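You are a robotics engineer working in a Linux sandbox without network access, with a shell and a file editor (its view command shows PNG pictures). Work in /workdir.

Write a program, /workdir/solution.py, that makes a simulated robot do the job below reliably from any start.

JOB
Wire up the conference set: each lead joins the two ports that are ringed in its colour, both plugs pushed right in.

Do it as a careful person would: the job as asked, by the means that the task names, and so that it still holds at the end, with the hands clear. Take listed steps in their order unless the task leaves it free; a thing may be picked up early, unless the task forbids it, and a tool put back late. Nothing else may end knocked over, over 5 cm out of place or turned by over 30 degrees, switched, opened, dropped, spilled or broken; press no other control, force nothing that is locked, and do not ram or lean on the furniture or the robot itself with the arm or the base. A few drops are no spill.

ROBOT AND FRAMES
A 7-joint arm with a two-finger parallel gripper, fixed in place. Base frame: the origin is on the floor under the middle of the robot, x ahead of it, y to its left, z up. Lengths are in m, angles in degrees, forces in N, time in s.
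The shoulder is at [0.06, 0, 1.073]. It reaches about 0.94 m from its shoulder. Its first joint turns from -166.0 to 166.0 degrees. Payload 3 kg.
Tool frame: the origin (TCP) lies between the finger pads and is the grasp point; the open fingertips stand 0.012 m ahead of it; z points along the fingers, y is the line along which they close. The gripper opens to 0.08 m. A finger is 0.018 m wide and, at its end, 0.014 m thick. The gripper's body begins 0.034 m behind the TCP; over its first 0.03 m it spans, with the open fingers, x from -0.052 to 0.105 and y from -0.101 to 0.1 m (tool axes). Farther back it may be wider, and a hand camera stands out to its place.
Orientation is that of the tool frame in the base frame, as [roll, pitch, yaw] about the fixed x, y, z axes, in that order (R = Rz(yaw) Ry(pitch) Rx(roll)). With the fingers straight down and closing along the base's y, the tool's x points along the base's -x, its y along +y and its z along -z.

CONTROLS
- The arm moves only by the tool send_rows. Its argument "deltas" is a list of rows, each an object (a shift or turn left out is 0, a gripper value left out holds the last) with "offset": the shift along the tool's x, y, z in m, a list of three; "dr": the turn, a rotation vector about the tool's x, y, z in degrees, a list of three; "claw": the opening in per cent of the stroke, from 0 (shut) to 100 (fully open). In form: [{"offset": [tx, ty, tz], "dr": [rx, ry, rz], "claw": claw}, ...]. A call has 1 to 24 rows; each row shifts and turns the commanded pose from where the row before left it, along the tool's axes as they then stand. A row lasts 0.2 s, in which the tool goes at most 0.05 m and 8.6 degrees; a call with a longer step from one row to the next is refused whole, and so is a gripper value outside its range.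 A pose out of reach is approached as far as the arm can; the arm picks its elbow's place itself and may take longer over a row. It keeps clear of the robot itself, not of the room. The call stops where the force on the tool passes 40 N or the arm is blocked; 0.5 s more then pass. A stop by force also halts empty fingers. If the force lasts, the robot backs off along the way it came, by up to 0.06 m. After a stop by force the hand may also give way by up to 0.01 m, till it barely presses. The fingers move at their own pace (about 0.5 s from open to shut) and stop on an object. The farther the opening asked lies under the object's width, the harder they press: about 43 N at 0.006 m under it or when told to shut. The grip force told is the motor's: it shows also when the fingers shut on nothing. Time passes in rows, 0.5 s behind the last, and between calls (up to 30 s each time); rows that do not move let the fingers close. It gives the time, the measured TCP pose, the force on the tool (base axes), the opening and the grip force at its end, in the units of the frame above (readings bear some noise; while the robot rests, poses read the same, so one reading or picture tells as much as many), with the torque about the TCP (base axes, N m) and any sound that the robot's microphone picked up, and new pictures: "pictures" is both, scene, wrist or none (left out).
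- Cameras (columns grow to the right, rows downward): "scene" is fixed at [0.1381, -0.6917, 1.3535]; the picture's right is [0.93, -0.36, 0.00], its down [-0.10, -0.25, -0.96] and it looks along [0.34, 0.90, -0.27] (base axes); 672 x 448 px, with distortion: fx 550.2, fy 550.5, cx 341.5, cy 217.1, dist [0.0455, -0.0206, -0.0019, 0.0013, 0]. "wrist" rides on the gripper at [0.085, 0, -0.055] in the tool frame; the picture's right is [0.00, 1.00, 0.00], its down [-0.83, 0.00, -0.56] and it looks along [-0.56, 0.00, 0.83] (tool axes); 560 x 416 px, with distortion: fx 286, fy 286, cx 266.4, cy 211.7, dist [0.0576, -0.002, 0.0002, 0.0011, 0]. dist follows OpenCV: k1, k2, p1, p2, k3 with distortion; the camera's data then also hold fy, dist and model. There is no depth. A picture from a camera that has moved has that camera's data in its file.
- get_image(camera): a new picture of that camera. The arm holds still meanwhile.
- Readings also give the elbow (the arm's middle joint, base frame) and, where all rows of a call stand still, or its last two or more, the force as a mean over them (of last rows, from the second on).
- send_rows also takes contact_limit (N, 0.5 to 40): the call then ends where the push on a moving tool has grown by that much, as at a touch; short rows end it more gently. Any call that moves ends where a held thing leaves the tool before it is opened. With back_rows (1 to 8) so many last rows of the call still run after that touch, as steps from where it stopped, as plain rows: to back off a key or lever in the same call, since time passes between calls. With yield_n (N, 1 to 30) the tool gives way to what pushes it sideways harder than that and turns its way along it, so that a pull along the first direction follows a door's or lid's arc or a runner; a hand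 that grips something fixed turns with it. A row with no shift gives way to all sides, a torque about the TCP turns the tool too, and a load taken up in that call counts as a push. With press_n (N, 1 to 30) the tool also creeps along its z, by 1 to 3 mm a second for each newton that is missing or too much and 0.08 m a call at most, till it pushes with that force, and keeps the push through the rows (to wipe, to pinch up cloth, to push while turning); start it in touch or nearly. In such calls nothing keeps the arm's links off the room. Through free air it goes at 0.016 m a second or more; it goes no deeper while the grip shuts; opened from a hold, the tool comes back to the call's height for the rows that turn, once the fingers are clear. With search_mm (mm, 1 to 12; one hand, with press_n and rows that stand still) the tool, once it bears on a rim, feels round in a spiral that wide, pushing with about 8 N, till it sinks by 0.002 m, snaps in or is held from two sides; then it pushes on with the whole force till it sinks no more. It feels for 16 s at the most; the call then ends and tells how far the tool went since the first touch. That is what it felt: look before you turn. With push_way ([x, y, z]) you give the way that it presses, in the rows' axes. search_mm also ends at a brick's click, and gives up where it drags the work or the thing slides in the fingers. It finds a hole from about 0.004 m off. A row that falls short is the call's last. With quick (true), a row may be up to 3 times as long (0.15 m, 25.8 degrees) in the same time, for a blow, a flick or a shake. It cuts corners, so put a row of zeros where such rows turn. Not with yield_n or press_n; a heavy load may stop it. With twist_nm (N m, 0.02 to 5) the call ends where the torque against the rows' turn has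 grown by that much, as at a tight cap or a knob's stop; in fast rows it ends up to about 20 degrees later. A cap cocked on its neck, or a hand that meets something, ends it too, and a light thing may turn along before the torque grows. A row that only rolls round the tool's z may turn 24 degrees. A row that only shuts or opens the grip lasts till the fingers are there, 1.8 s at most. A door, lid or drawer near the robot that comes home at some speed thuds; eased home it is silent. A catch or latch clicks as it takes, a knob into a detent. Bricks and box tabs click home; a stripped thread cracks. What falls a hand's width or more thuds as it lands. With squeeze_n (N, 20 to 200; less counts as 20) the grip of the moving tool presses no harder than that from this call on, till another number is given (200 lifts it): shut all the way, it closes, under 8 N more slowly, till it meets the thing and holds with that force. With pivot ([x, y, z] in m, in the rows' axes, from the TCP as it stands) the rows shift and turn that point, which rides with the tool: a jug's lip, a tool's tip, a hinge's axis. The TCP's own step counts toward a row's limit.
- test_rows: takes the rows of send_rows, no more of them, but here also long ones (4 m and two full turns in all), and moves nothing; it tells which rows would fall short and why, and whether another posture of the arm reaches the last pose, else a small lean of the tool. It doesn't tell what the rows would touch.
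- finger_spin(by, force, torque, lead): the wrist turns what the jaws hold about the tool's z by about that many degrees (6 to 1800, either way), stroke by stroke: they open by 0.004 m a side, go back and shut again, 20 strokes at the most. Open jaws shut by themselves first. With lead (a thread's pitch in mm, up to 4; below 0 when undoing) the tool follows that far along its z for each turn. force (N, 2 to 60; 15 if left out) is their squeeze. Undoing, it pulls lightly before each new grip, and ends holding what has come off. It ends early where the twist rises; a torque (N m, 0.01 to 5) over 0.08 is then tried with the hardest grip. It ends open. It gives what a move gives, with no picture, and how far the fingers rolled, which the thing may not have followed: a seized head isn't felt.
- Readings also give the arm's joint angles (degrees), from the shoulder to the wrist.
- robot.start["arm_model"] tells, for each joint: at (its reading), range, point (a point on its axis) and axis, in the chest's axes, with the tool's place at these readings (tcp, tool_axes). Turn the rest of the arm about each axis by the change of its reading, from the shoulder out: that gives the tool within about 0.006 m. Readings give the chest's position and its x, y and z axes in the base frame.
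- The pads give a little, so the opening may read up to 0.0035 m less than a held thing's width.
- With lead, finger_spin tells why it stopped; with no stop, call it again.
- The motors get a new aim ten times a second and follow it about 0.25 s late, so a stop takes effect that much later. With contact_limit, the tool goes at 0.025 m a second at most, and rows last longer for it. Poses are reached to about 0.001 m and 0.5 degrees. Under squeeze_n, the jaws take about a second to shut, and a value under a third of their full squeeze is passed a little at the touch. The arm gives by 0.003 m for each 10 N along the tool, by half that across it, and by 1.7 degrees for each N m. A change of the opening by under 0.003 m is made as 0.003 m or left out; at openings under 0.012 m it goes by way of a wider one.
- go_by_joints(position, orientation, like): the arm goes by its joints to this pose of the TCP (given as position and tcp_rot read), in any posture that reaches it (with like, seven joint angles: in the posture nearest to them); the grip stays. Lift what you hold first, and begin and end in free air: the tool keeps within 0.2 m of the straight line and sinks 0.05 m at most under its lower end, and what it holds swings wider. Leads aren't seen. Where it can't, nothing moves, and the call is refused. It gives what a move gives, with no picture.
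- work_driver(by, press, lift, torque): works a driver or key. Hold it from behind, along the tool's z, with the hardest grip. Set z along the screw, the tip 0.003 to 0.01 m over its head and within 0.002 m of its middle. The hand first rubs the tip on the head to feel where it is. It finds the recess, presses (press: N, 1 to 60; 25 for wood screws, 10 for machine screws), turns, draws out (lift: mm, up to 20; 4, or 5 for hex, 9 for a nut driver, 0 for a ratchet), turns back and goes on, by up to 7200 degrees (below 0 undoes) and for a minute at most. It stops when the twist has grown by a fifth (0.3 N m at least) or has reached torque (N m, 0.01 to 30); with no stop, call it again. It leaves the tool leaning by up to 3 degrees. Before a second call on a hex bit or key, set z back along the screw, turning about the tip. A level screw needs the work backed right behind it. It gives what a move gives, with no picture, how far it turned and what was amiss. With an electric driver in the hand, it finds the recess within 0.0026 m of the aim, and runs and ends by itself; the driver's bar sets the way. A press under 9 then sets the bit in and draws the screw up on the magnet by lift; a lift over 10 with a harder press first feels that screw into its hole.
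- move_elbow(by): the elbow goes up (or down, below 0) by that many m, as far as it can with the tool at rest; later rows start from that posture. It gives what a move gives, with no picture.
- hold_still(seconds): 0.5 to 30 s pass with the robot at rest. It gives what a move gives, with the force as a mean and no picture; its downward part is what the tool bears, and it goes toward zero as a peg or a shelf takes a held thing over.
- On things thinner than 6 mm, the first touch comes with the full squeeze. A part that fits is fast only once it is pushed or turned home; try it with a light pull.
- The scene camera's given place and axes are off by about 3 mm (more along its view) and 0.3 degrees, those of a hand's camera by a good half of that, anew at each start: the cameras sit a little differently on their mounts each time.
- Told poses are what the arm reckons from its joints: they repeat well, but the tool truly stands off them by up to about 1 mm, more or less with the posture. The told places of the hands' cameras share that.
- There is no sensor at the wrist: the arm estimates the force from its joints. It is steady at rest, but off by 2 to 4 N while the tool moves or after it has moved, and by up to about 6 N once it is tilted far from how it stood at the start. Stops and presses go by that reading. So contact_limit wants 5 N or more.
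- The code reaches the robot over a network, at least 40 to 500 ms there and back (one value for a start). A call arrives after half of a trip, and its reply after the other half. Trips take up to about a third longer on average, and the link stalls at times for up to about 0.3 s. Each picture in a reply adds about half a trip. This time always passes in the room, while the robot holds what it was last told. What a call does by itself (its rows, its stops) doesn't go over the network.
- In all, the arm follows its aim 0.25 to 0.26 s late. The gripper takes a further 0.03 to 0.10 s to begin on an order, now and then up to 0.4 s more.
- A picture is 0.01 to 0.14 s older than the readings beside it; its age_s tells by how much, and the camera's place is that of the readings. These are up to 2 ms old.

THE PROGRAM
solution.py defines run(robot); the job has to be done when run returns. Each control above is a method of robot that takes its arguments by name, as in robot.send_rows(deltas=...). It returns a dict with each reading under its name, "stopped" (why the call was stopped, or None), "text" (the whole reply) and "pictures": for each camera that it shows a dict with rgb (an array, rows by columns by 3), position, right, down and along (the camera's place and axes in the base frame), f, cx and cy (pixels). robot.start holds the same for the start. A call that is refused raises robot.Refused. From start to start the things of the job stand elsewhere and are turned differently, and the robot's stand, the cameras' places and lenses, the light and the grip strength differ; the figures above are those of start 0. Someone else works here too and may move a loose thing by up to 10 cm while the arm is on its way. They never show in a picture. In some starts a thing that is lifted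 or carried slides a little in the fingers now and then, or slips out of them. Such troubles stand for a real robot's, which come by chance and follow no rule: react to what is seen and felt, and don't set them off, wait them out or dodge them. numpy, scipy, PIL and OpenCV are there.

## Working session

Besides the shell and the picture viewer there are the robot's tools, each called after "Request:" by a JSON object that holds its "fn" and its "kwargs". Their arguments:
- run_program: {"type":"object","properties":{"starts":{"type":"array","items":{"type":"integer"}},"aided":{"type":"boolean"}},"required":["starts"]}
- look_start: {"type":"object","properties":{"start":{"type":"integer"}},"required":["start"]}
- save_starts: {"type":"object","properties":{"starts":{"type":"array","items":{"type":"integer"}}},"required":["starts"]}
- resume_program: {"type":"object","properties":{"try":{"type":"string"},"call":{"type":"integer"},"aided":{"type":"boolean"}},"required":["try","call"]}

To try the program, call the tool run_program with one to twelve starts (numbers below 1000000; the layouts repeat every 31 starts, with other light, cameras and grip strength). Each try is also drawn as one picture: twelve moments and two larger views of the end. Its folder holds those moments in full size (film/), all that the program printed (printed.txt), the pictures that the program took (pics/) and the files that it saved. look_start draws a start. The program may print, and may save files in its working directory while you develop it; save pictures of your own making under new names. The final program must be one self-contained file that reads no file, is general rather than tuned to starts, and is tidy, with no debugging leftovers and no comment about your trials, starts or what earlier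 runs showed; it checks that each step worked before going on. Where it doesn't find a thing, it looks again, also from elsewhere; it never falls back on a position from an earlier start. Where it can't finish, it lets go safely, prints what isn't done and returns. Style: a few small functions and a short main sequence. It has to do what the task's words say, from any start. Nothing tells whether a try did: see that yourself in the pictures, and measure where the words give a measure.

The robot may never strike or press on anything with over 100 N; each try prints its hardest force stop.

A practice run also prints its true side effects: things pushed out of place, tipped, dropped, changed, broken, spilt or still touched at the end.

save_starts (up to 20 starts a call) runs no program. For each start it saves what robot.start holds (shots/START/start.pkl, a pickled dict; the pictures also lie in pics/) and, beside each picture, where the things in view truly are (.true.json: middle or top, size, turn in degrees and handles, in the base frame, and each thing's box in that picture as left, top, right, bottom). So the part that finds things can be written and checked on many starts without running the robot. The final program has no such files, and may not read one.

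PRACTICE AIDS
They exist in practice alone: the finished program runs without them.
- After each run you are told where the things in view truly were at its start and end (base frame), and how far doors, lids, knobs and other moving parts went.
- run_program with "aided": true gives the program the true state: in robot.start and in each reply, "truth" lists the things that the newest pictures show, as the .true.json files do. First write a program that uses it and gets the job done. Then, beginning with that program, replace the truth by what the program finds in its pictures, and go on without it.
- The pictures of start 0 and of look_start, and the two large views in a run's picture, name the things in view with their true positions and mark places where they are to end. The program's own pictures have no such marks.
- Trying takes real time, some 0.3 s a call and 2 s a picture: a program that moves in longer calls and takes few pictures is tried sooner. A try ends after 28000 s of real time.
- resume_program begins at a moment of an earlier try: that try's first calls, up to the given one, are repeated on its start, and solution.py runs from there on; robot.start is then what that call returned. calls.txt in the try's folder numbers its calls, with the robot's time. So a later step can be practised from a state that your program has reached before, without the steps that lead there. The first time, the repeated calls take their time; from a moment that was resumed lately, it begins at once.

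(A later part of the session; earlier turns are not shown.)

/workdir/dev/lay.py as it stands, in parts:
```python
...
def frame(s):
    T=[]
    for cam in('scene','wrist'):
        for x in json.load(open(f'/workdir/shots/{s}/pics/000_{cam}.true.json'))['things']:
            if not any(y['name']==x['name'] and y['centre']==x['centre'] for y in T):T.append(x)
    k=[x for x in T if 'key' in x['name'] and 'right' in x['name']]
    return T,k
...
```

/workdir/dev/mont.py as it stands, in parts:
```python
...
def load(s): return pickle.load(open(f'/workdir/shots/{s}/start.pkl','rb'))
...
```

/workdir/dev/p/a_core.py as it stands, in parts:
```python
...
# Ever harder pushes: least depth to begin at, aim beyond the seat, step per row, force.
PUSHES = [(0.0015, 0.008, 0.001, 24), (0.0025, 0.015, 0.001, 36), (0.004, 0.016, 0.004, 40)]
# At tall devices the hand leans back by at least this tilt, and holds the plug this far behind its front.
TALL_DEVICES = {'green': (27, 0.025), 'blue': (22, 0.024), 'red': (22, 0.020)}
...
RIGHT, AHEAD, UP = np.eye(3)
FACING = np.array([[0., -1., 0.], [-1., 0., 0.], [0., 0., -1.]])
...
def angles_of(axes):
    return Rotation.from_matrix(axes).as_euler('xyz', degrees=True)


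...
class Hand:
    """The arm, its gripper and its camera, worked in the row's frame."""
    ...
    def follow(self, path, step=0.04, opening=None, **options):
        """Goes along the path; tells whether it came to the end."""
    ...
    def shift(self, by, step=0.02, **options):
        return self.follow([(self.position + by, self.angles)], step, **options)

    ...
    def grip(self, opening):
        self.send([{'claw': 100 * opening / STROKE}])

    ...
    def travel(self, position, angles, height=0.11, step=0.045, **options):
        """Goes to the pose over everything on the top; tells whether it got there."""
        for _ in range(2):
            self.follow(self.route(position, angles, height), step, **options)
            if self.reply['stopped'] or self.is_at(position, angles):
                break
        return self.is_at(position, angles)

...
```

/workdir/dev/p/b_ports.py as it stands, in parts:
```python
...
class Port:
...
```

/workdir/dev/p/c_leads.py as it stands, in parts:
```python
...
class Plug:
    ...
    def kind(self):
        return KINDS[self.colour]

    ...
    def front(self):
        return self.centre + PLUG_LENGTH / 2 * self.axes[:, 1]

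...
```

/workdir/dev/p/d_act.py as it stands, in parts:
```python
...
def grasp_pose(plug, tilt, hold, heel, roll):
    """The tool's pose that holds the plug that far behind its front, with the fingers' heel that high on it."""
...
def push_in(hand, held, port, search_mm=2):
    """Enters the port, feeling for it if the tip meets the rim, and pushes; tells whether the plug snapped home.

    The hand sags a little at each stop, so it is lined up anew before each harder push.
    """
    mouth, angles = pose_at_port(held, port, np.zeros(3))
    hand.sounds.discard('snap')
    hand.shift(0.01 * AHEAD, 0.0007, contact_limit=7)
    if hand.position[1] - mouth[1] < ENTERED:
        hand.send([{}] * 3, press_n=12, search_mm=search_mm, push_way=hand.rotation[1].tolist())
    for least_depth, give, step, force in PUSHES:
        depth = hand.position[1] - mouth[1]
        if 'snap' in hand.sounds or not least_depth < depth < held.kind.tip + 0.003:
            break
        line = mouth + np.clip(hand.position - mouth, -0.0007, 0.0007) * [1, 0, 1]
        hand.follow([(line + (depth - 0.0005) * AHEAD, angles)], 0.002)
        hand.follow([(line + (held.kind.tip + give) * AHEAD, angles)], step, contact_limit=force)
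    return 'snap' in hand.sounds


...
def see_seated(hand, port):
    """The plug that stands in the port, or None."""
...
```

```bash
cd /workdir; python - <<'E'
import pickle,glob,re,numpy as np,collections
d=pickle.load(open('runs/025_start432/held_010.pkl','rb'))
for q in d['truth'][:4]: print(q)
G=collections.defaultdict(list)
for f in glob.glob('runs/02[1256]_*/log.txt'):
    L=[l for l in open(f) if l.startswith('  seated')][-10:]
    for l in L:
        m=re.match(r'  seated the (\w+) port of (the hub|its device) \((\S+) (\S+) (\S+)\)',l)
        if m: G[m[1],m[2]].append((float(m[4]),f.split('/')[1]))
for k,v in sorted(G.items()):
    a=np.array([x for x,_ in v]);print(k,len(a),np.percentile(a,[0,10,50,90,100]).round(1),sorted(v)[:2])
E
grep -h "push_in True" runs/025_*/log.txt | awk '{print $5}' | sort -n | awk '{a[NR]=$1}END{print a[1],a[int(NR/10)],a[int(NR/2)],a[NR]}'; grep -n -B6 -A3 "push_in True" runs/025_start432/log.txt | head -40 | cut -c1-200
```

```text
{'name': 'green lead', 'centre': [0.326, 0.358, 0.955], 'corners': [[0.306, 0.475, 1.0], [0.25, 0.371, 0.945], [0.385, 0.302, 0.943], [0.467, 0.35, 0.974]], 'top_z': 1.0}
{'name': 'green plug', 'centre': [0.324, 0.492, 1.0], 'size': [0.013, 0.013, 0.054], 'yaw': -48.0, 'tilt': 90, 'foot_top_z': [0.993, 1.006]}
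{'name': 'green plug', 'centre': [0.486, 0.366, 0.974], 'size': [0.013, 0.013, 0.054], 'yaw': -49.0, 'tilt': 90, 'foot_top_z': [0.967, 0.981]}
{'name': 'blue lead', 'centre': [0.541, 0.154, 0.953], 'corners': [[0.478, 0.176, 0.941], [0.58, 0.09, 0.95], [0.663, 0.128, 0.973], [0.531, 0.278, 0.974]], 'top_z': 0.974}
('blue', 'its device') 40 [-2.3 -1.  -0.5  0.   0.4] [(-2.3, '021_start6'), (-1.9, '025_start17230')]
('blue', 'the hub') 40 [-1.9 -0.9 -0.4  0.   0.7] [(-1.9, '021_start1'), (-1.3, '022_start52495')]
('green', 'its device') 40 [-1.8 -1.  -0.6 -0.1  0.6] [(-1.8, '022_start52495'), (-1.4, '025_start2407')]
('green', 'the hub') 40 [-2.4 -1.4 -1.  -0.6 -0.3] [(-2.4, '022_start1064'), (-1.6, '021_start6')]
('purple', 'its device') 40 [-3.4 -2.  -0.9 -0.5  0.1] [(-3.4, '022_start1064'), (-2.3, '025_start9353')]
('purple', 'the hub') 40 [-2.3 -1.3 -0.8 -0.5  0.3] [(-2.3, '021_start11'), (-2.1, '022_start23483')]
('red', 'its device') 40 [-1.4 -1.2 -0.8 -0.5 -0.1] [(-1.4, '021_start24'), (-1.4, '025_start2407')]
('red', 'the hub') 40 [-1.6 -1.3 -0.9 -0.6 -0.3] [(-1.6, '022_start23483'), (-1.6, '022_start5539')]
('yellow', 'its device') 40 [-2.  -1.1 -0.3  0.2  1. ] [(-2.0, '022_start23483'), (-1.9, '025_start1257')]
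('yellow', 'the hub') 40 [-2.5 -1.  -0.6 -0.2  0.4] [(-2.5, '025_start62647'), (-1.3, '022_start23483')]
6.7 8.4 12.3 14.7
19-    fit #71 d (-0.8 -0.0 0.4) [-0.6 0.0 0.1] match 0.99 pitch -0.2 TRUE-est (0.5 -0.5 -1.7) pitch 0 yaw 1
20-    held same TRUE-est (-0.3 -0.5 -1.3) pitch 0 yaw 1 nominal pitch 0.4 sample 1
21-  start tip (-0.3 -3.6 0.6) [0.1 0.1 -0.2]
22-     #74 {'contact_limit': 7} (-102.1 -23.8 56.3) F [-0.1 0.6 -2.1] op 18.1  stopped in row 13: the force on the tool changed by as much as was asked; the commanded pose now lies on the r 
23-     #75 {'press_n': 12, 'search_mm': 2} (-101.9 -19.9 56.4) F [-0.9 0.9 -2.5] op 18.1  stopped in row 3: it sank and bears again, or is held from two sides; the commanded pose is now the measured 
24-     #77 {'contact_limit': 24} (-102.1 -15.0 56.3) F [-3.0 -4.7 -1.8] op 18.1 snap stopped in row 13: the force on the tool changed by as much as was asked; the commanded pose now lies on the r 
25:  push_in True tip (0.1 12.2 0.0) {'snap'}
26-== result the yellow port of the hub True
27-== connect the purple port of its device 2.5  #80 t159
28-  CLEAR yellow (266.4 -80.8 6.5)
--
42-    fit #107 d (-0.9 -0.0 1.5) [-0.6 0.0 -0.1] match 0.99 pitch -0.6 TRUE-est (0.5 0.2 -1.5) pitch 0 yaw -0
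43-    held CORRECTED TRUE-est (-0.4 0.2 0.0) pitch 0 yaw -0 nominal pitch -0.0 sample 2
44-  start tip (0.1 -2.7 0.7) [0.1 0.0 -0.1]
45-     #110 {'contact_limit': 7} (289.8 -30.6 57.3) F [-1.4 0.1 -1.6] op 12.2  stopped in row 5: the force on the tool changed by as much as was asked; the commanded pose now lies on the ro 
46-     #111 {'press_n': 12, 'search_mm': 2} (289.9 -25.5 57.7) F [-3.9 -8.0 0.8] op 12.2   [0.0021, 0.0019, 0.0005]
47-     #113 {'contact_limit': 24} (289.7 -19.5 57.4) F [0.5 -2.6 -0.1] op 12.2 snap stopped in row 14: the force on the tool changed by as much as was asked; the commanded pose now lies on the r 
48:  push_in True tip (-0.3 10.2 1.1) {'snap'}
49-== result the purple port of its device True
50-== connect the purple port of the hub 2.5  #116 t254
51-  found #124 (-167.4 -80.4 6.5) [0.0 0.0 80.4] TRUE-est (-0.1 0.0 -1.6) pitch 0 yaw 82
--
66-    fit #143 d (-0.6 -0.0 0.2) [-1.0 0.0 -0.0] match 0.99 pitch -0.9 TRUE-est (1.1 -0.2 -1.7) pitch 0 yaw 1
67-    held same TRUE-est (0.5 -0.2 -1.5) pitch 0 yaw 1 nominal pitch 0.1 sample 3
68-  start tip (-0.7 -3.2 0.1) [0.1 0.2 -0.1]
69-     #146 {'contact_limit': 7} (-54.5 -26.9 57.1) F [-0.6 0.9 -0.5] op 12.0  stopped in row 14: the force on the tool changed by as much as was asked; the commanded pose now lies on the r 
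70-     #147 {'press_n': 12, 'search_mm': 2} (-54.1 -25.1 56.8) F [0.1 -6.6 -1.2] op 12.0   [0.0012, 0.0007, -0.0003]
71-     #149 {'contact_limit': 24} (-54.4 -20.4 57.2) F [-1.6 -7.0 -1.3] op 12.0 snap stopped in row 13: the force on the tool changed by as much as was asked; the commanded pose now lies on the r 
72:  push_in True tip (-0.0 9.3 0.2) {'snap'}
73-== result the purple port of the hub True
74-== connect the red port of the hub 2.5  #152 t347
75-  found #168 (-290.9 -102.5 6.5) [0.0 0.0 -84.0] TRUE-est (0.9 -1.2 -0.6) pitch 2 yaw -84
--
81-     #174 {'contact_limit': 14} (-232.7 -59.6 82.3) F [-1.0 -0.5 -2.4] op 12.0   
82-    fit #175 d (-0.5 -0.0 0.6) [-2.0 0.0 -0.1] match 0.99 pitch -1.9 TRUE-est (0.8 -0.6 -1.3) pitch 1 yaw -0
83-    held same TRUE-est (0.4 -0.6 -0.7) pitch 1 yaw -0 nominal pitch 0.1 sample 4
84-  start tip (0.4 -3.0 0.1) [-0.2 -0.2 0.2]
85-     #178 {'contact_limit': 7} (-198.3 -29.7 59.3) F [-1.0 1.3 -2.1] op 12.0  stopped in row 14: the force on the tool changed by as much as was asked; the commanded pose now lies on the r 
86-     #180 {'contact_limit': 24} (-198.6 -21.6 59.0) F [0.1 -7.1 -1.1] op 12.0 snap stopped in row 16: the force on the tool changed by as much as was asked; the commanded pose now lies on the r 
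87:  push_in True tip (-0.2 13.1 0.3) {'snap'}
```

```bash
cd /workdir; cat > dev/depth.py <<'E'
import sys,re,pickle,numpy as np
def go(run,colour,hub):
    fr=pickle.load(open(f'runs/{run}/frame.pkl','rb'))
    p=[q for q in fr['ports'] if q['colour']==colour and q['on_hub']==hub][0]
    x=p['centre'][0]*1e3;last=None;out=[]
    for l in open(f'runs/{run}/truth.txt'):
        for m in re.finditer(colour[0]+r'\((\S+) (\S+) (\S+)\)',l):
            v=list(map(float,m.groups()))
            if abs(v[0]-x)<4 and abs(v[2]-48)<4 and v[1]>-40 and v!=last: out.append('%s:%s'%(l.split()[0],v));last=v
    print(run,colour,hub,*out)
    L=open(f'runs/{run}/log.txt').read().split('\n')
    name=f"== result the {colour} port of {'the hub' if hub else 'its device'} True"
    i=[k for k,l in enumerate(L) if l==name][0]
    j=max(k for k in range(i) if 'start tip' in L[k])
    for l in L[j:i]: print('   ',l[:135])
for a in [('025_start17230','blue',False),('025_start9353','purple',False),('025_start62647','yellow',True),('021_start6','blue',False),('021_start1','blue',True),('025_start1257','yellow',False),('021_start11','purple',True),('025_start432','yellow',True),('025_start432','blue',False)]: go(*a)
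E
python dev/depth.py
```

```text
025_start17230 blue False #252:[235.0, -17.0, 48.0]
      start tip (-0.5 -2.5 0.1) [-0.1 0.2 0.0]
         #246 {'contact_limit': 7} (235.8 -34.3 58.2) F [-2.2 -0.1 -2.1] op 18.0  stopped in row 12: the force on the tool changed by as mu
         #247 {'press_n': 12, 'search_mm': 2} (235.8 -29.6 58.2) F [1.0 -8.1 -0.2] op 18.0 snap  [0.0036, 0.0029, 0.0]
      push_in True tip (-0.4 6.8 0.2) {'snap'}
025_start9353 purple False #116:[445.0, -17.0, 47.0] #278:[445.0, -17.0, 46.0]
      start tip (0.6 -3.3 -0.3) [-0.0 -0.1 -0.1]
         #110 {'contact_limit': 7} (445.6 -32.4 59.8) F [-0.4 -2.4 2.0] op 12.0  stopped in row 11: the force on the tool changed by as muc
         #111 {'press_n': 12, 'search_mm': 2} (445.7 -27.8 60.1) F [0.8 -0.2 1.0] op 12.0 snap stopped in row 3: it sank and bears again, o
      push_in True tip (-0.2 6.7 -0.1) {'snap'}
025_start62647 yellow True #74:[-46.0, -15.0, 48.0]
      start tip (-0.3 -2.5 -0.3) [-0.1 -0.2 -0.2]
         #64 {'contact_limit': 7} (-46.2 -31.1 60.3) F [3.5 2.6 -0.3] op 18.1  stopped in row 8: the force on the tool changed by as much a
         #65 {'press_n': 12, 'search_mm': 2} (-46.2 -24.6 61.3) F [2.4 -0.3 -0.5] op 18.1  stopped in row 3: it sank and bears again, or is
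         #67 {'contact_limit': 24} (-46.2 -24.7 60.8) F [-0.7 -4.4 0.8] op 18.1  stopped in row 8: the force on the tool changed by as much
         #69 {'contact_limit': 36} (-46.3 -19.5 60.8) F [2.5 8.2 -3.8] op 18.1 snap stopped in row 13: the force on the tool changed by as 
      push_in True tip (-0.3 13.4 0.2) {'snap'}
021_start6 blue False #228:[253.0, -17.0, 47.0]
      start tip (0.5 -3.6 0.6) [-0.0 -0.0 0.2]
         #222 {'contact_limit': 7} (253.7 -32.8 57.6) F [2.5 0.0 -1.2] op 18.2  stopped in row 15: the force on the tool changed by as much
         #223 {'press_n': 12, 'search_mm': 2} (253.5 -28.5 57.8) F [1.8 1.2 -1.5] op 18.2 snap stopped in row 3: it sank and bears again, o
      push_in True tip (0.0 8.4 -0.0) {'snap'}
021_start1 blue True #260:[35.0, -18.0, 47.0] #399:[36.0, -17.0, 46.0]
      start tip (0.3 -3.0 -0.0) [0.0 -0.5 -0.1]
         #254 {'contact_limit': 7} (35.6 -25.1 56.8) F [0.2 3.3 1.5] op 18.1  stopped in row 13: the force on the tool changed by as much a
         #255 {'press_n': 12, 'search_mm': 2} (35.2 -20.8 56.7) F [0.3 1.6 1.1] op 17.9 snap stopped in row 3: it sank and bears again, or 
      push_in True tip (0.1 7.6 0.2) {'snap'}
025_start1257 yellow False #315:[145.0, -15.0, 48.0]
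      start tip (-0.5 -2.9 -0.6) [-0.1 0.1 -0.0]
         #307 {'contact_limit': 7} (145.0 -25.6 57.6) F [1.0 0.1 0.2] op 18.3  stopped in row 7: the force on the tool changed by as much a
         #308 {'press_n': 12, 'search_mm': 2} (145.3 -19.0 58.3) F [1.5 -0.4 -0.6] op 18.1  stopped in row 3: it sank and bears again, or i
         #310 {'contact_limit': 24} (145.2 -15.3 57.9) F [1.4 3.3 -1.5] op 18.1 snap stopped in row 12: the force on the tool changed by as
      push_in True tip (-0.2 11.6 0.1) {'snap'}
021_start11 purple True #152:[87.0, -17.0, 47.0]
      start tip (-0.6 -3.6 0.1) [0.2 0.1 -0.1]
         #146 {'contact_limit': 7} (87.8 -25.0 56.0) F [2.3 -2.3 -1.1] op 12.0  stopped in row 15: the force on the tool changed by as much
         #147 {'press_n': 12, 'search_mm': 2} (87.9 -20.7 56.7) F [1.5 -2.0 -2.4] op 12.0 snap stopped in row 3: it sank and bears again, o
      push_in True tip (0.2 8.1 -0.0) {'snap'}
025_start432 yellow True #82:[-102.0, -14.0, 47.0]
      start tip (-0.3 -3.6 0.6) [0.1 0.1 -0.2]
         #74 {'contact_limit': 7} (-102.1 -23.8 56.3) F [-0.1 0.6 -2.1] op 18.1  stopped in row 13: the force on the tool changed by as muc
         #75 {'press_n': 12, 'search_mm': 2} (-101.9 -19.9 56.4) F [-0.9 0.9 -2.5] op 18.1  stopped in row 3: it sank and bears again, or i
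         #77 {'contact_limit': 24} (-102.1 -15.0 56.3) F [-3.0 -4.7 -1.8] op 18.1 snap stopped in row 13: the force on the tool changed by 
      push_in True tip (0.1 12.2 0.0) {'snap'}
025_start432 blue False #252:[49.0, -16.0, 47.0]
      start tip (0.1 -2.9 0.6) [0.2 -0.0 0.1]
         #244 {'contact_limit': 7} (50.0 -35.8 60.7) F [0.3 0.0 -2.9] op 18.0  stopped in row 11: the force on the tool changed by as much 
         #245 {'press_n': 12, 'search_mm': 2} (50.3 -33.7 60.4) F [-4.7 -10.6 3.7] op 18.0   [0.0017, 0.001, -0.0002]
         #247 {'contact_limit': 24} (50.1 -28.4 59.7) F [-1.9 -4.2 1.0] op 18.0 snap stopped in row 14: the force on the tool changed by as
      push_in True tip (0.5 8.4 -0.4) {'snap'}
```

```bash
cd /workdir; cat dev/p/t_push.py; cat dev/mk.sh; sed -n '244,250p' runs/025_start17230/calls.txt; sed -n '108,113p' runs/025_start9353/calls.txt; tail -n 2 runs/025_start17230/calls.txt; grep -h "push_in True" -B1 runs/02[1256]_*/log.txt | grep snap | grep -v push_in | sed -E "s/.*(\{[^}]*\}).*/\1/" | sort | uniq -c
```

```text
def run(robot):
    import pickle,json
    cfg=json.load(open('/workdir/dev/cfg.json'))
    f=pickle.load(open('/workdir/runs/%s/frame.pkl'%cfg['run'],'rb'))
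    hand=Hand(robot);hand.origin,hand.axes,hand.mount=f['origin'],f['axes'],f['mount']
    def rep(tag):
        r=hand.reply
        print(tag,(hand.position*1e3).round(1),hand.angles.round(1),'F',(np.array(r['force'])@hand.axes).round(1),'T',(np.array(r['torque'])@hand.axes).round(2),r.get('heard',''),(r['stopped'] or '')[:75])
    def rows(v,n,**o):
        hand.send([{'offset':(np.array(v)*1e-3@hand.rotation).tolist()}]*n,**o)
    rep('start')
    Hand.shoulder=property(lambda h:(np.array([0.06,0,1.073])-h.origin)@h.axes)
    exec(cfg['code'],{**globals(),**locals()})
cd /workdir/dev/p; cat a_core.py b_ports.py c_leads.py d_act.py z_dbg.py > /workdir/solution.py; cd /tmp; python3 -c "import sys;sys.path.insert(0,'/workdir');import solution"; date
244 448.2 s send_rows
245 449.7 s send_rows
246 452.6 s send_rows
247 469.9 s send_rows
248 470.7 s send_rows
249 472.3 s send_rows
250 473.4 s send_rows
108 196.5 s send_rows
109 198.1 s send_rows
110 200.9 s send_rows
111 206.0 s send_rows
112 206.8 s send_rows
113 208.2 s send_rows
389 748.0 s get_image
390 750.5 s send_rows
    335 {'contact_limit': 24}
     19 {'contact_limit': 36}
     46 {'press_n': 12, 'search_mm': 2}
```

```bash
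cd /workdir; cat > dev/p/t_deep.py <<'E'


def run(robot):
    import pickle,json
    cfg=json.load(open('/workdir/dev/cfg.json'))
    f=pickle.load(open('/workdir/runs/%s/frame.pkl'%cfg['run'],'rb'))
    hand=Hand(robot);hand.origin,hand.axes,hand.mount=f['origin'],f['axes'],f['mount']
    ports=sorted([Port(**p) for p in f['ports']],key=lambda p:-p.centre[0])
    Hand.shoulder=property(lambda h:(np.array([0.06,0,1.073])-h.origin)@h.axes)
    def rep(tag):
        r=hand.reply
        return '%s y%.1f F%.0f %s'%(tag,hand.position[1]*1e3,(np.array(r['force'])@hand.axes)[1],r.get('heard') or '')
    gap=lambda p:'%.2f'%(see_seated(hand,p).front[1]*1e3)
    for port in ports:
        out=[str(port)[4:30],gap(port)]
        for back in (0.001,0):
            plug=see_seated(hand,port)
            position, rotation, held = grasp_pose(plug, port.angles[0], port.hold, 0.0015, 0)
            angles = angles_of(rotation @ FACING)
            hand.travel(position + 0.025 * UP, angles, step=0.02, opening=plug.kind.width + 0.012)
            hand.follow([(position, angles)], 0.003, contact_limit=8)
            hand.grip(0);out.append(rep('grip'))
            hand.shift(0.01*AHEAD,0.001,contact_limit=20);out.append(rep('push'))
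            if back: hand.shift(-back*AHEAD);out.append(rep('back'))
            hand.grip(held.kind.width + 0.012);out.append(rep('open'))
            hand.shift(np.array([0, -0.015, 0.05]))
            out.append('=> '+gap(port))
        print(' | '.join(out),flush=True)
E
echo '{"run":"025_start17230"}' > dev/cfg.json; cd dev/p; cat a_core.py b_ports.py c_leads.py d_act.py t_deep.py > /workdir/solution.py
```

```text
(no output)
```

Request:
{"fn": "resume_program", "kwargs": {"try": "025_start17230", "call": 390, "aided": true}}

```text
start 17230: the program ran to its end; ended at 1028 s after 232 calls; force stops 0; side effects: none; picture: runs/029_start17230/film.png
truly, at the start (base frame, m): green lead middle [0.286, 0.478, 0.928]; green plug middle [0.136, 0.645, 0.932], turned 42.0 degrees; green plug middle [0.436, 0.31, 0.932], turned -138.0 degrees; blue lead middle [0.606, 0.097, 0.929]; blue plug middle [0.474, 0.251, 0.932], turned 40.0 degrees; blue plug middle [0.737, -0.057, 0.932], turned -140.0 degrees; red lead middle [0.292, 0.592, 0.929]; red plug middle [0.201, 0.759, 0.932], turned 29.0 degrees; red plug middle [0.383, 0.425, 0.932], turned -151.0 degrees; yellow lead middle [0.642, 0.153, 0.928]; yellow plug middle [0.483, 0.325, 0.932], turned 43.0 degrees; yellow plug middle [0.801, -0.02, 0.932], turned -137.0 degrees; purple lead middle [0.521, 0.355, 0.928]; purple plug middle [0.348, 0.552, 0.932], turned 41.0 degrees; purple plug middle [0.694, 0.157, 0.932], turned -139.0 degrees; white cupboard right key middle [0.471, 0.17, 0.856], turned to 0.0 degrees (shut 0.0, open 90.0)
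truly, at the end (base frame, m): green lead middle [0.329, 0.456, 0.949]; green plug middle [0.331, 0.613, 0.974], turned -49.0 degrees; green plug middle [0.486, 0.437, 0.974], turned -48.0 degrees; blue lead middle [0.541, 0.225, 0.952]; blue plug middle [0.547, 0.363, 0.974], turned -48.0 degrees; blue plug middle [0.68, 0.213, 0.974], turned -49.0 degrees; red lead middle [0.391, 0.403, 0.951]; red plug middle [0.414, 0.519, 0.974], turned -48.0 degrees; red plug middle [0.517, 0.401, 0.974], turned -48.0 degrees; yellow lead middle [0.595, 0.159, 0.947]; yellow plug middle [0.581, 0.329, 0.974], turned -48.0 degrees; yellow plug middle [0.761, 0.125, 0.974], turned -48.0 degrees; purple lead middle [0.647, 0.095, 0.944]; purple plug middle [0.611, 0.292, 0.974], turned -49.0 degrees; purple plug middle [0.839, 0.034, 0.973], turned -49.0 degrees; small pot plant middle [0.101, 0.853, 1.035], turned 45.0 degrees
truly, parts that move: white cupboard right key turns from 0 (shut) to 90 (open) degrees: 0 at the start, 0 to 0 on the way, 0 at the end
purple port of its device | -1.34 | grip y-20.8 F0  | push y-20.6 F-1  | back y-20.7 F0  | open y-20.7 F0  | => -1.36 | grip y-20.6 F-0  | push y-20.4 F-1  | open y-20.3 F-1  | => -1.11
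yellow port of its device | -0.29 | grip y-20.6 F-2  | push y-20.4 F-5  | back y-20.5 F-2  | open y-20.5 F-1  | => -0.45 | grip y-20.3 F-1  | push y-20.2 F-4  | open y-20.3 F0  | => -0.66
blue port of its device | -2.03 | grip y-29.4 F-3  | push y-28.2 F-4  | back y-28.5 F-2  | open y-28.5 F-2  | => -1.09 | grip y-29.1 F-2  | push y-28.9 F-5  | open y-28.4 F-1  | => -0.78
purple port of the hub | -1.28 | grip y-20.5 F1  | push y-20.2 F-3  | back y-20.4 F0  | open y-20.8 F1  | => -0.87 | grip y-21.4 F-3  | push y-21.3 F-7  | open y-21.3 F-3  | => -0.94
yellow port of the hub | -0.97 | grip y-20.9 F-2  | push y-20.9 F-3  | back y-20.9 F-2  | open y-21.0 F-2  | => -0.95 | grip y-20.2 F-1  | push y-20.2 F-3  | open y-19.5 F0  | => -0.67
blue port of the hub | -0.64 | grip y-21.1 F-0  | push y-20.9 F-4  | back y-21.0 F0  | open y-21.0 F0  | => -0.79 | grip y-20.6 F-2  | push y-20.5 F-2  | open y-20.6 F-2  | => -0.57
red port of the hub | -0.89 | grip y-19.9 F-1  | push y-19.8 F-1  | back y-19.8 F-0  | open y-19.8 F-1  | => -1.23 | grip y-20.7 F-2  | push y-20.5 F-5  | open y-20.5 F-1  | => -0.84
green port of the hub | -1.33 | grip y-20.6 F-1  | push y-20.5 F-4  | back y-20.5 F-0  | open y-20.8 F0  | => -0.72 | grip y-20.7 F-2  | push y-20.6 F-3  | open y-19.5 F-2  | => -0.20
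red port of its device | -1.05 | grip y-25.1 F-1  | push y-25.1 F-0  | back y-25.1 F-1  | open y-25.0 F-1  | => -0.87 | grip y-24.8 F-1  | push y-24.7 F-1  | open y-24.4 F-1  | => -0.89
green port of its device | -0.86 | grip y-30.0 F-1  | push y-30.0 F-1  | back y-30.0 F-1  | open y-30.0 F-1  | => -0.93 | grip y-31.1 F-1  | push y-30.9 F-3  | open y-30.1 F-1  | => -0.75
```

```bash
cd /workdir; tail -n 1 runs/025_start62647/calls.txt; grep "  seated" runs/025_start62647/log.txt | tail -10 | cut -c10-; grep -c "36}.*snap" runs/025_start62647/log.txt
python - <<'E'
s=open('dev/p/t_deep.py').read()
s=s.replace("for back in (0.001,0):","for back,force in ((0.001,20),(0.001,33)):").replace("hand.shift(0.01*AHEAD,0.001,contact_limit=20)","hand.shift(0.016*AHEAD,0.001,contact_limit=force)")
open('dev/p/t_deep.py','w').write(s)
E
echo '{"run":"025_start62647"}' > dev/cfg.json; cd dev/p; cat a_core.py b_ports.py c_leads.py d_act.py t_deep.py > /workdir/solution.py
```

```text
348 867.5 s send_rows
the green port of its device (-0.2 -1.0 0.2) 
the red port of its device (0.1 -0.7 0.1) 
the green port of the hub (-0.2 -1.2 0.1) 
the red port of the hub (-0.1 -1.2 0.1) 
the blue port of the hub (0.1 0.0 0.2) 
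the yellow port of the hub (0.3 -2.5 0.2) 
the purple port of the hub (-0.2 -0.8 0.2) 
the blue port of its device (-0.1 -0.8 0.1) 
the yellow port of its device (0.1 -0.6 0.2) 
the purple port of its device (0.1 -2.1 0.1) 
1
```

Request:
{"fn": "resume_program", "kwargs": {"try": "025_start62647", "call": 348, "aided": true}}

```text
start 62647: the program ran to its end; ended at 1287 s after 242 calls; force stops 0; side effects: none; picture: runs/030_start62647/film.png
truly, at the start (base frame, m): green lead middle [0.281, 0.522, 0.928]; green plug middle [0.129, 0.688, 0.932], turned 42.0 degrees; green plug middle [0.433, 0.356, 0.932], turned -138.0 degrees; blue lead middle [0.665, 0.091, 0.929]; blue plug middle [0.534, 0.246, 0.932], turned 40.0 degrees; blue plug middle [0.796, -0.063, 0.932], turned -140.0 degrees; red lead middle [0.303, 0.589, 0.929]; red plug middle [0.202, 0.75, 0.932], turned 32.0 degrees; red plug middle [0.404, 0.428, 0.932], turned -148.0 degrees; yellow lead middle [0.696, 0.156, 0.928]; yellow plug middle [0.53, 0.321, 0.932], turned 45.0 degrees; yellow plug middle [0.863, -0.009, 0.932], turned -135.0 degrees; purple lead middle [0.591, 0.325, 0.928]; purple plug middle [0.419, 0.524, 0.932], turned 41.0 degrees; purple plug middle [0.762, 0.126, 0.932], turned -139.0 degrees
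truly, at the end (base frame, m): green lead middle [0.364, 0.492, 0.949]; green plug middle [0.366, 0.648, 0.974], turned -49.0 degrees; green plug middle [0.521, 0.472, 0.974], turned -49.0 degrees; blue lead middle [0.576, 0.261, 0.952]; blue plug middle [0.583, 0.399, 0.974], turned -49.0 degrees; blue plug middle [0.715, 0.249, 0.974], turned -49.0 degrees; red lead middle [0.429, 0.435, 0.951]; red plug middle [0.449, 0.554, 0.974], turned -48.0 degrees; red plug middle [0.553, 0.436, 0.974], turned -49.0 degrees; yellow lead middle [0.63, 0.194, 0.946]; yellow plug middle [0.616, 0.364, 0.974], turned -48.0 degrees; yellow plug middle [0.796, 0.16, 0.974], turned -48.0 degrees; purple lead middle [0.681, 0.131, 0.944]; purple plug middle [0.646, 0.327, 0.974], turned -48.0 degrees; purple plug middle [0.874, 0.069, 0.973], turned -49.0 degrees; small pot plant middle [0.136, 0.888, 1.035], turned 45.0 degrees
truly, parts that move: white cupboard right key turns from 0 (shut) to 90 (open) degrees: 0 at the start, 0 to 0 on the way, 0 at the end
purple port of its device | -1.81 | grip y-22.2 F0  | push y-22.0 F1  | back y-22.2 F1  | open y-22.3 F1  | => -1.97 | grip y-23.0 F1  | push y-22.6 F-2  | back y-22.8 F-1  | open y-22.5 F1  | => -1.82
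yellow port of its device | -0.34 | grip y-20.2 F1  | push y-20.1 F-1  | back y-20.1 F2  | open y-20.1 F2  | => -0.20 | grip y-19.2 F1  | push y-19.0 F-3  | back y-19.1 F1  | open y-19.1 F1  | => -0.49
blue port of its device | -0.78 | grip y-28.7 F1  | push y-28.5 F-3  | back y-28.5 F1  | open y-29.0 F1  | => -0.62 | grip y-27.9 F1  | push y-27.6 F-6  | back y-27.7 F1  | open y-27.8 F2  | => -0.69
purple port of the hub | -1.18 | grip y-20.1 F0  | push y-20.0 F-3  | back y-20.0 F1  | open y-20.0 F1  | => -0.40 | grip y-20.5 F0  | push y-20.3 F-5  | back y-20.3 F-2  | open y-20.3 F2  | => -0.50
yellow port of the hub | -2.06 | grip y-21.2 F2  | push y-19.6 F-1  | back y-19.7 F1  | open y-19.9 F1  | => -1.04 | grip y-20.6 F0  | push y-20.3 F-3  | back y-20.3 F0  | open y-20.2 F2  | => -0.74
blue port of the hub | -0.17 | grip y-20.1 F1  | push y-20.0 F-2  | back y-20.0 F1  | open y-20.5 F1  | => -0.45 | grip y-19.7 F0  | push y-19.4 F-6  | back y-19.6 F-1  | open y-19.6 F0  | => -0.98
red port of the hub | -1.18 | grip y-19.6 F1  | push y-19.3 F0  | back y-19.3 F1  | open y-19.9 F0  | => -1.16 | grip y-20.8 F2  | push y-20.5 F-5  | back y-20.7 F0  | open y-20.8 F2  | => -1.05
green port of the hub | -1.20 | grip y-21.1 F2  | push y-20.8 F-2  | back y-20.8 F2  | open y-20.9 F0  | => -0.92 | grip y-21.1 F0  | push y-21.0 F-6  | back y-21.0 F0  | open y-21.0 F1  | => -1.45
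red port of its device | -1.19 | grip y-25.6 F2  | push y-25.5 F-0  | back y-25.5 F5  | open y-26.0 F1  | => -1.10 | grip y-24.3 F2  | push y-23.9 F-3  | back y-24.0 F1  | open y-24.1 F2  | => -0.81
green port of its device | -1.13 | grip y-31.4 F3  | push y-31.2 F1  | back y-31.2 F6  | open y-31.7 F2  | => -0.81 | grip y-31.5 F3  | push y-31.2 F-1  | back y-31.2 F3  | open y-31.2 F3  | => -1.54
```

```bash
cd /workdir; python - <<'E'
f='dev/p/d_act.py';s=open(f).read()
a='''    """Enters the port, feeling for it if the tip meets the rim, and pushes; tells whether the plug snapped home.

    The hand sags a little at each stop, so it is lined up anew before each harder push.
    """'''
b='''    """Enters the port, feeling for it if the tip meets the rim, and pushes; tells whether the plug snapped home.

    The hand sags a little at each stop, so it is lined up anew before each harder push.
    A plug snaps just short of the port's bottom, so one more push follows the snap.
    """'''
assert s.count(a)==1;s=s.replace(a,b)
a='''contact_limit=force)
    return 'snap' in hand.sounds
'''
b='''contact_limit=force)
    if 'snap' not in hand.sounds:
        return False
    hand.shift(0.01 * AHEAD, 0.001, contact_limit=SEATING_FORCE)
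    return True
'''
assert s.count(a)==1;s=s.replace(a,b);open(f,'w').write(s)
f='dev/p/a_core.py';s=open(f).read()
a="(0.004, 0.016, 0.004, 40)]\n"
assert s.count(a)==1;s=s.replace(a,a+"SEATING_FORCE = 20\n");open(f,'w').write(s)
E
sh dev/mk.sh
python - <<'E'
import random
random.seed(77)
L=list(range(31))
for name in 'abc':
    random.shuffle(L)
    ns=[31*random.randrange(200,30000)+k for k in L]
    print(ns[:12],[n%31 for n in ns[:12]]); print(ns[12:24],[n%31 for n in ns[12:24]]); print(ns[24:],[n%31 for n in ns[24:]]);print()
E
```

```text
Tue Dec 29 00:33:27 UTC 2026
[548621, 483270, 214419, 235364, 200916, 79233, 88413, 864961, 209496, 714450, 575145, 921588] [14, 11, 23, 12, 5, 28, 1, 30, 29, 24, 2, 20]
[450762, 610935, 721600, 553443, 83716, 107622, 858952, 820286, 724768, 757595, 221603, 761090] [22, 18, 13, 0, 16, 21, 4, 26, 19, 17, 15, 9]
[340259, 869391, 95332, 102616, 592203, 474711, 846635] [3, 27, 7, 6, 10, 8, 25]

[266287, 518170, 925615, 577904, 705361, 502798, 63027, 667123, 485164, 841800, 709088, 671058] [28, 5, 17, 2, 18, 9, 4, 3, 14, 26, 25, 1]
[102889, 155954, 309147, 545785, 99470, 23633, 863025, 499399, 364721, 834372, 768819, 428247] [0, 24, 15, 30, 22, 11, 16, 20, 6, 7, 19, 13]
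[590889, 6925, 69399, 812861, 495252, 154946, 778867] [29, 12, 21, 10, 27, 8, 23]

[503444, 520592, 278239, 613917, 858692, 905542, 110872, 485100, 637820, 427794, 305890, 555680] [4, 9, 14, 24, 23, 1, 16, 12, 26, 25, 13, 5]
[286832, 298386, 467130, 893893, 198294, 24775, 607413, 500371, 78060, 42423, 25303, 752945] [20, 11, 22, 8, 18, 6, 30, 0, 2, 15, 7, 17]
[149733, 15169, 97576, 675270, 898345, 117240, 524665] [3, 10, 19, 28, 27, 29, 21]
```

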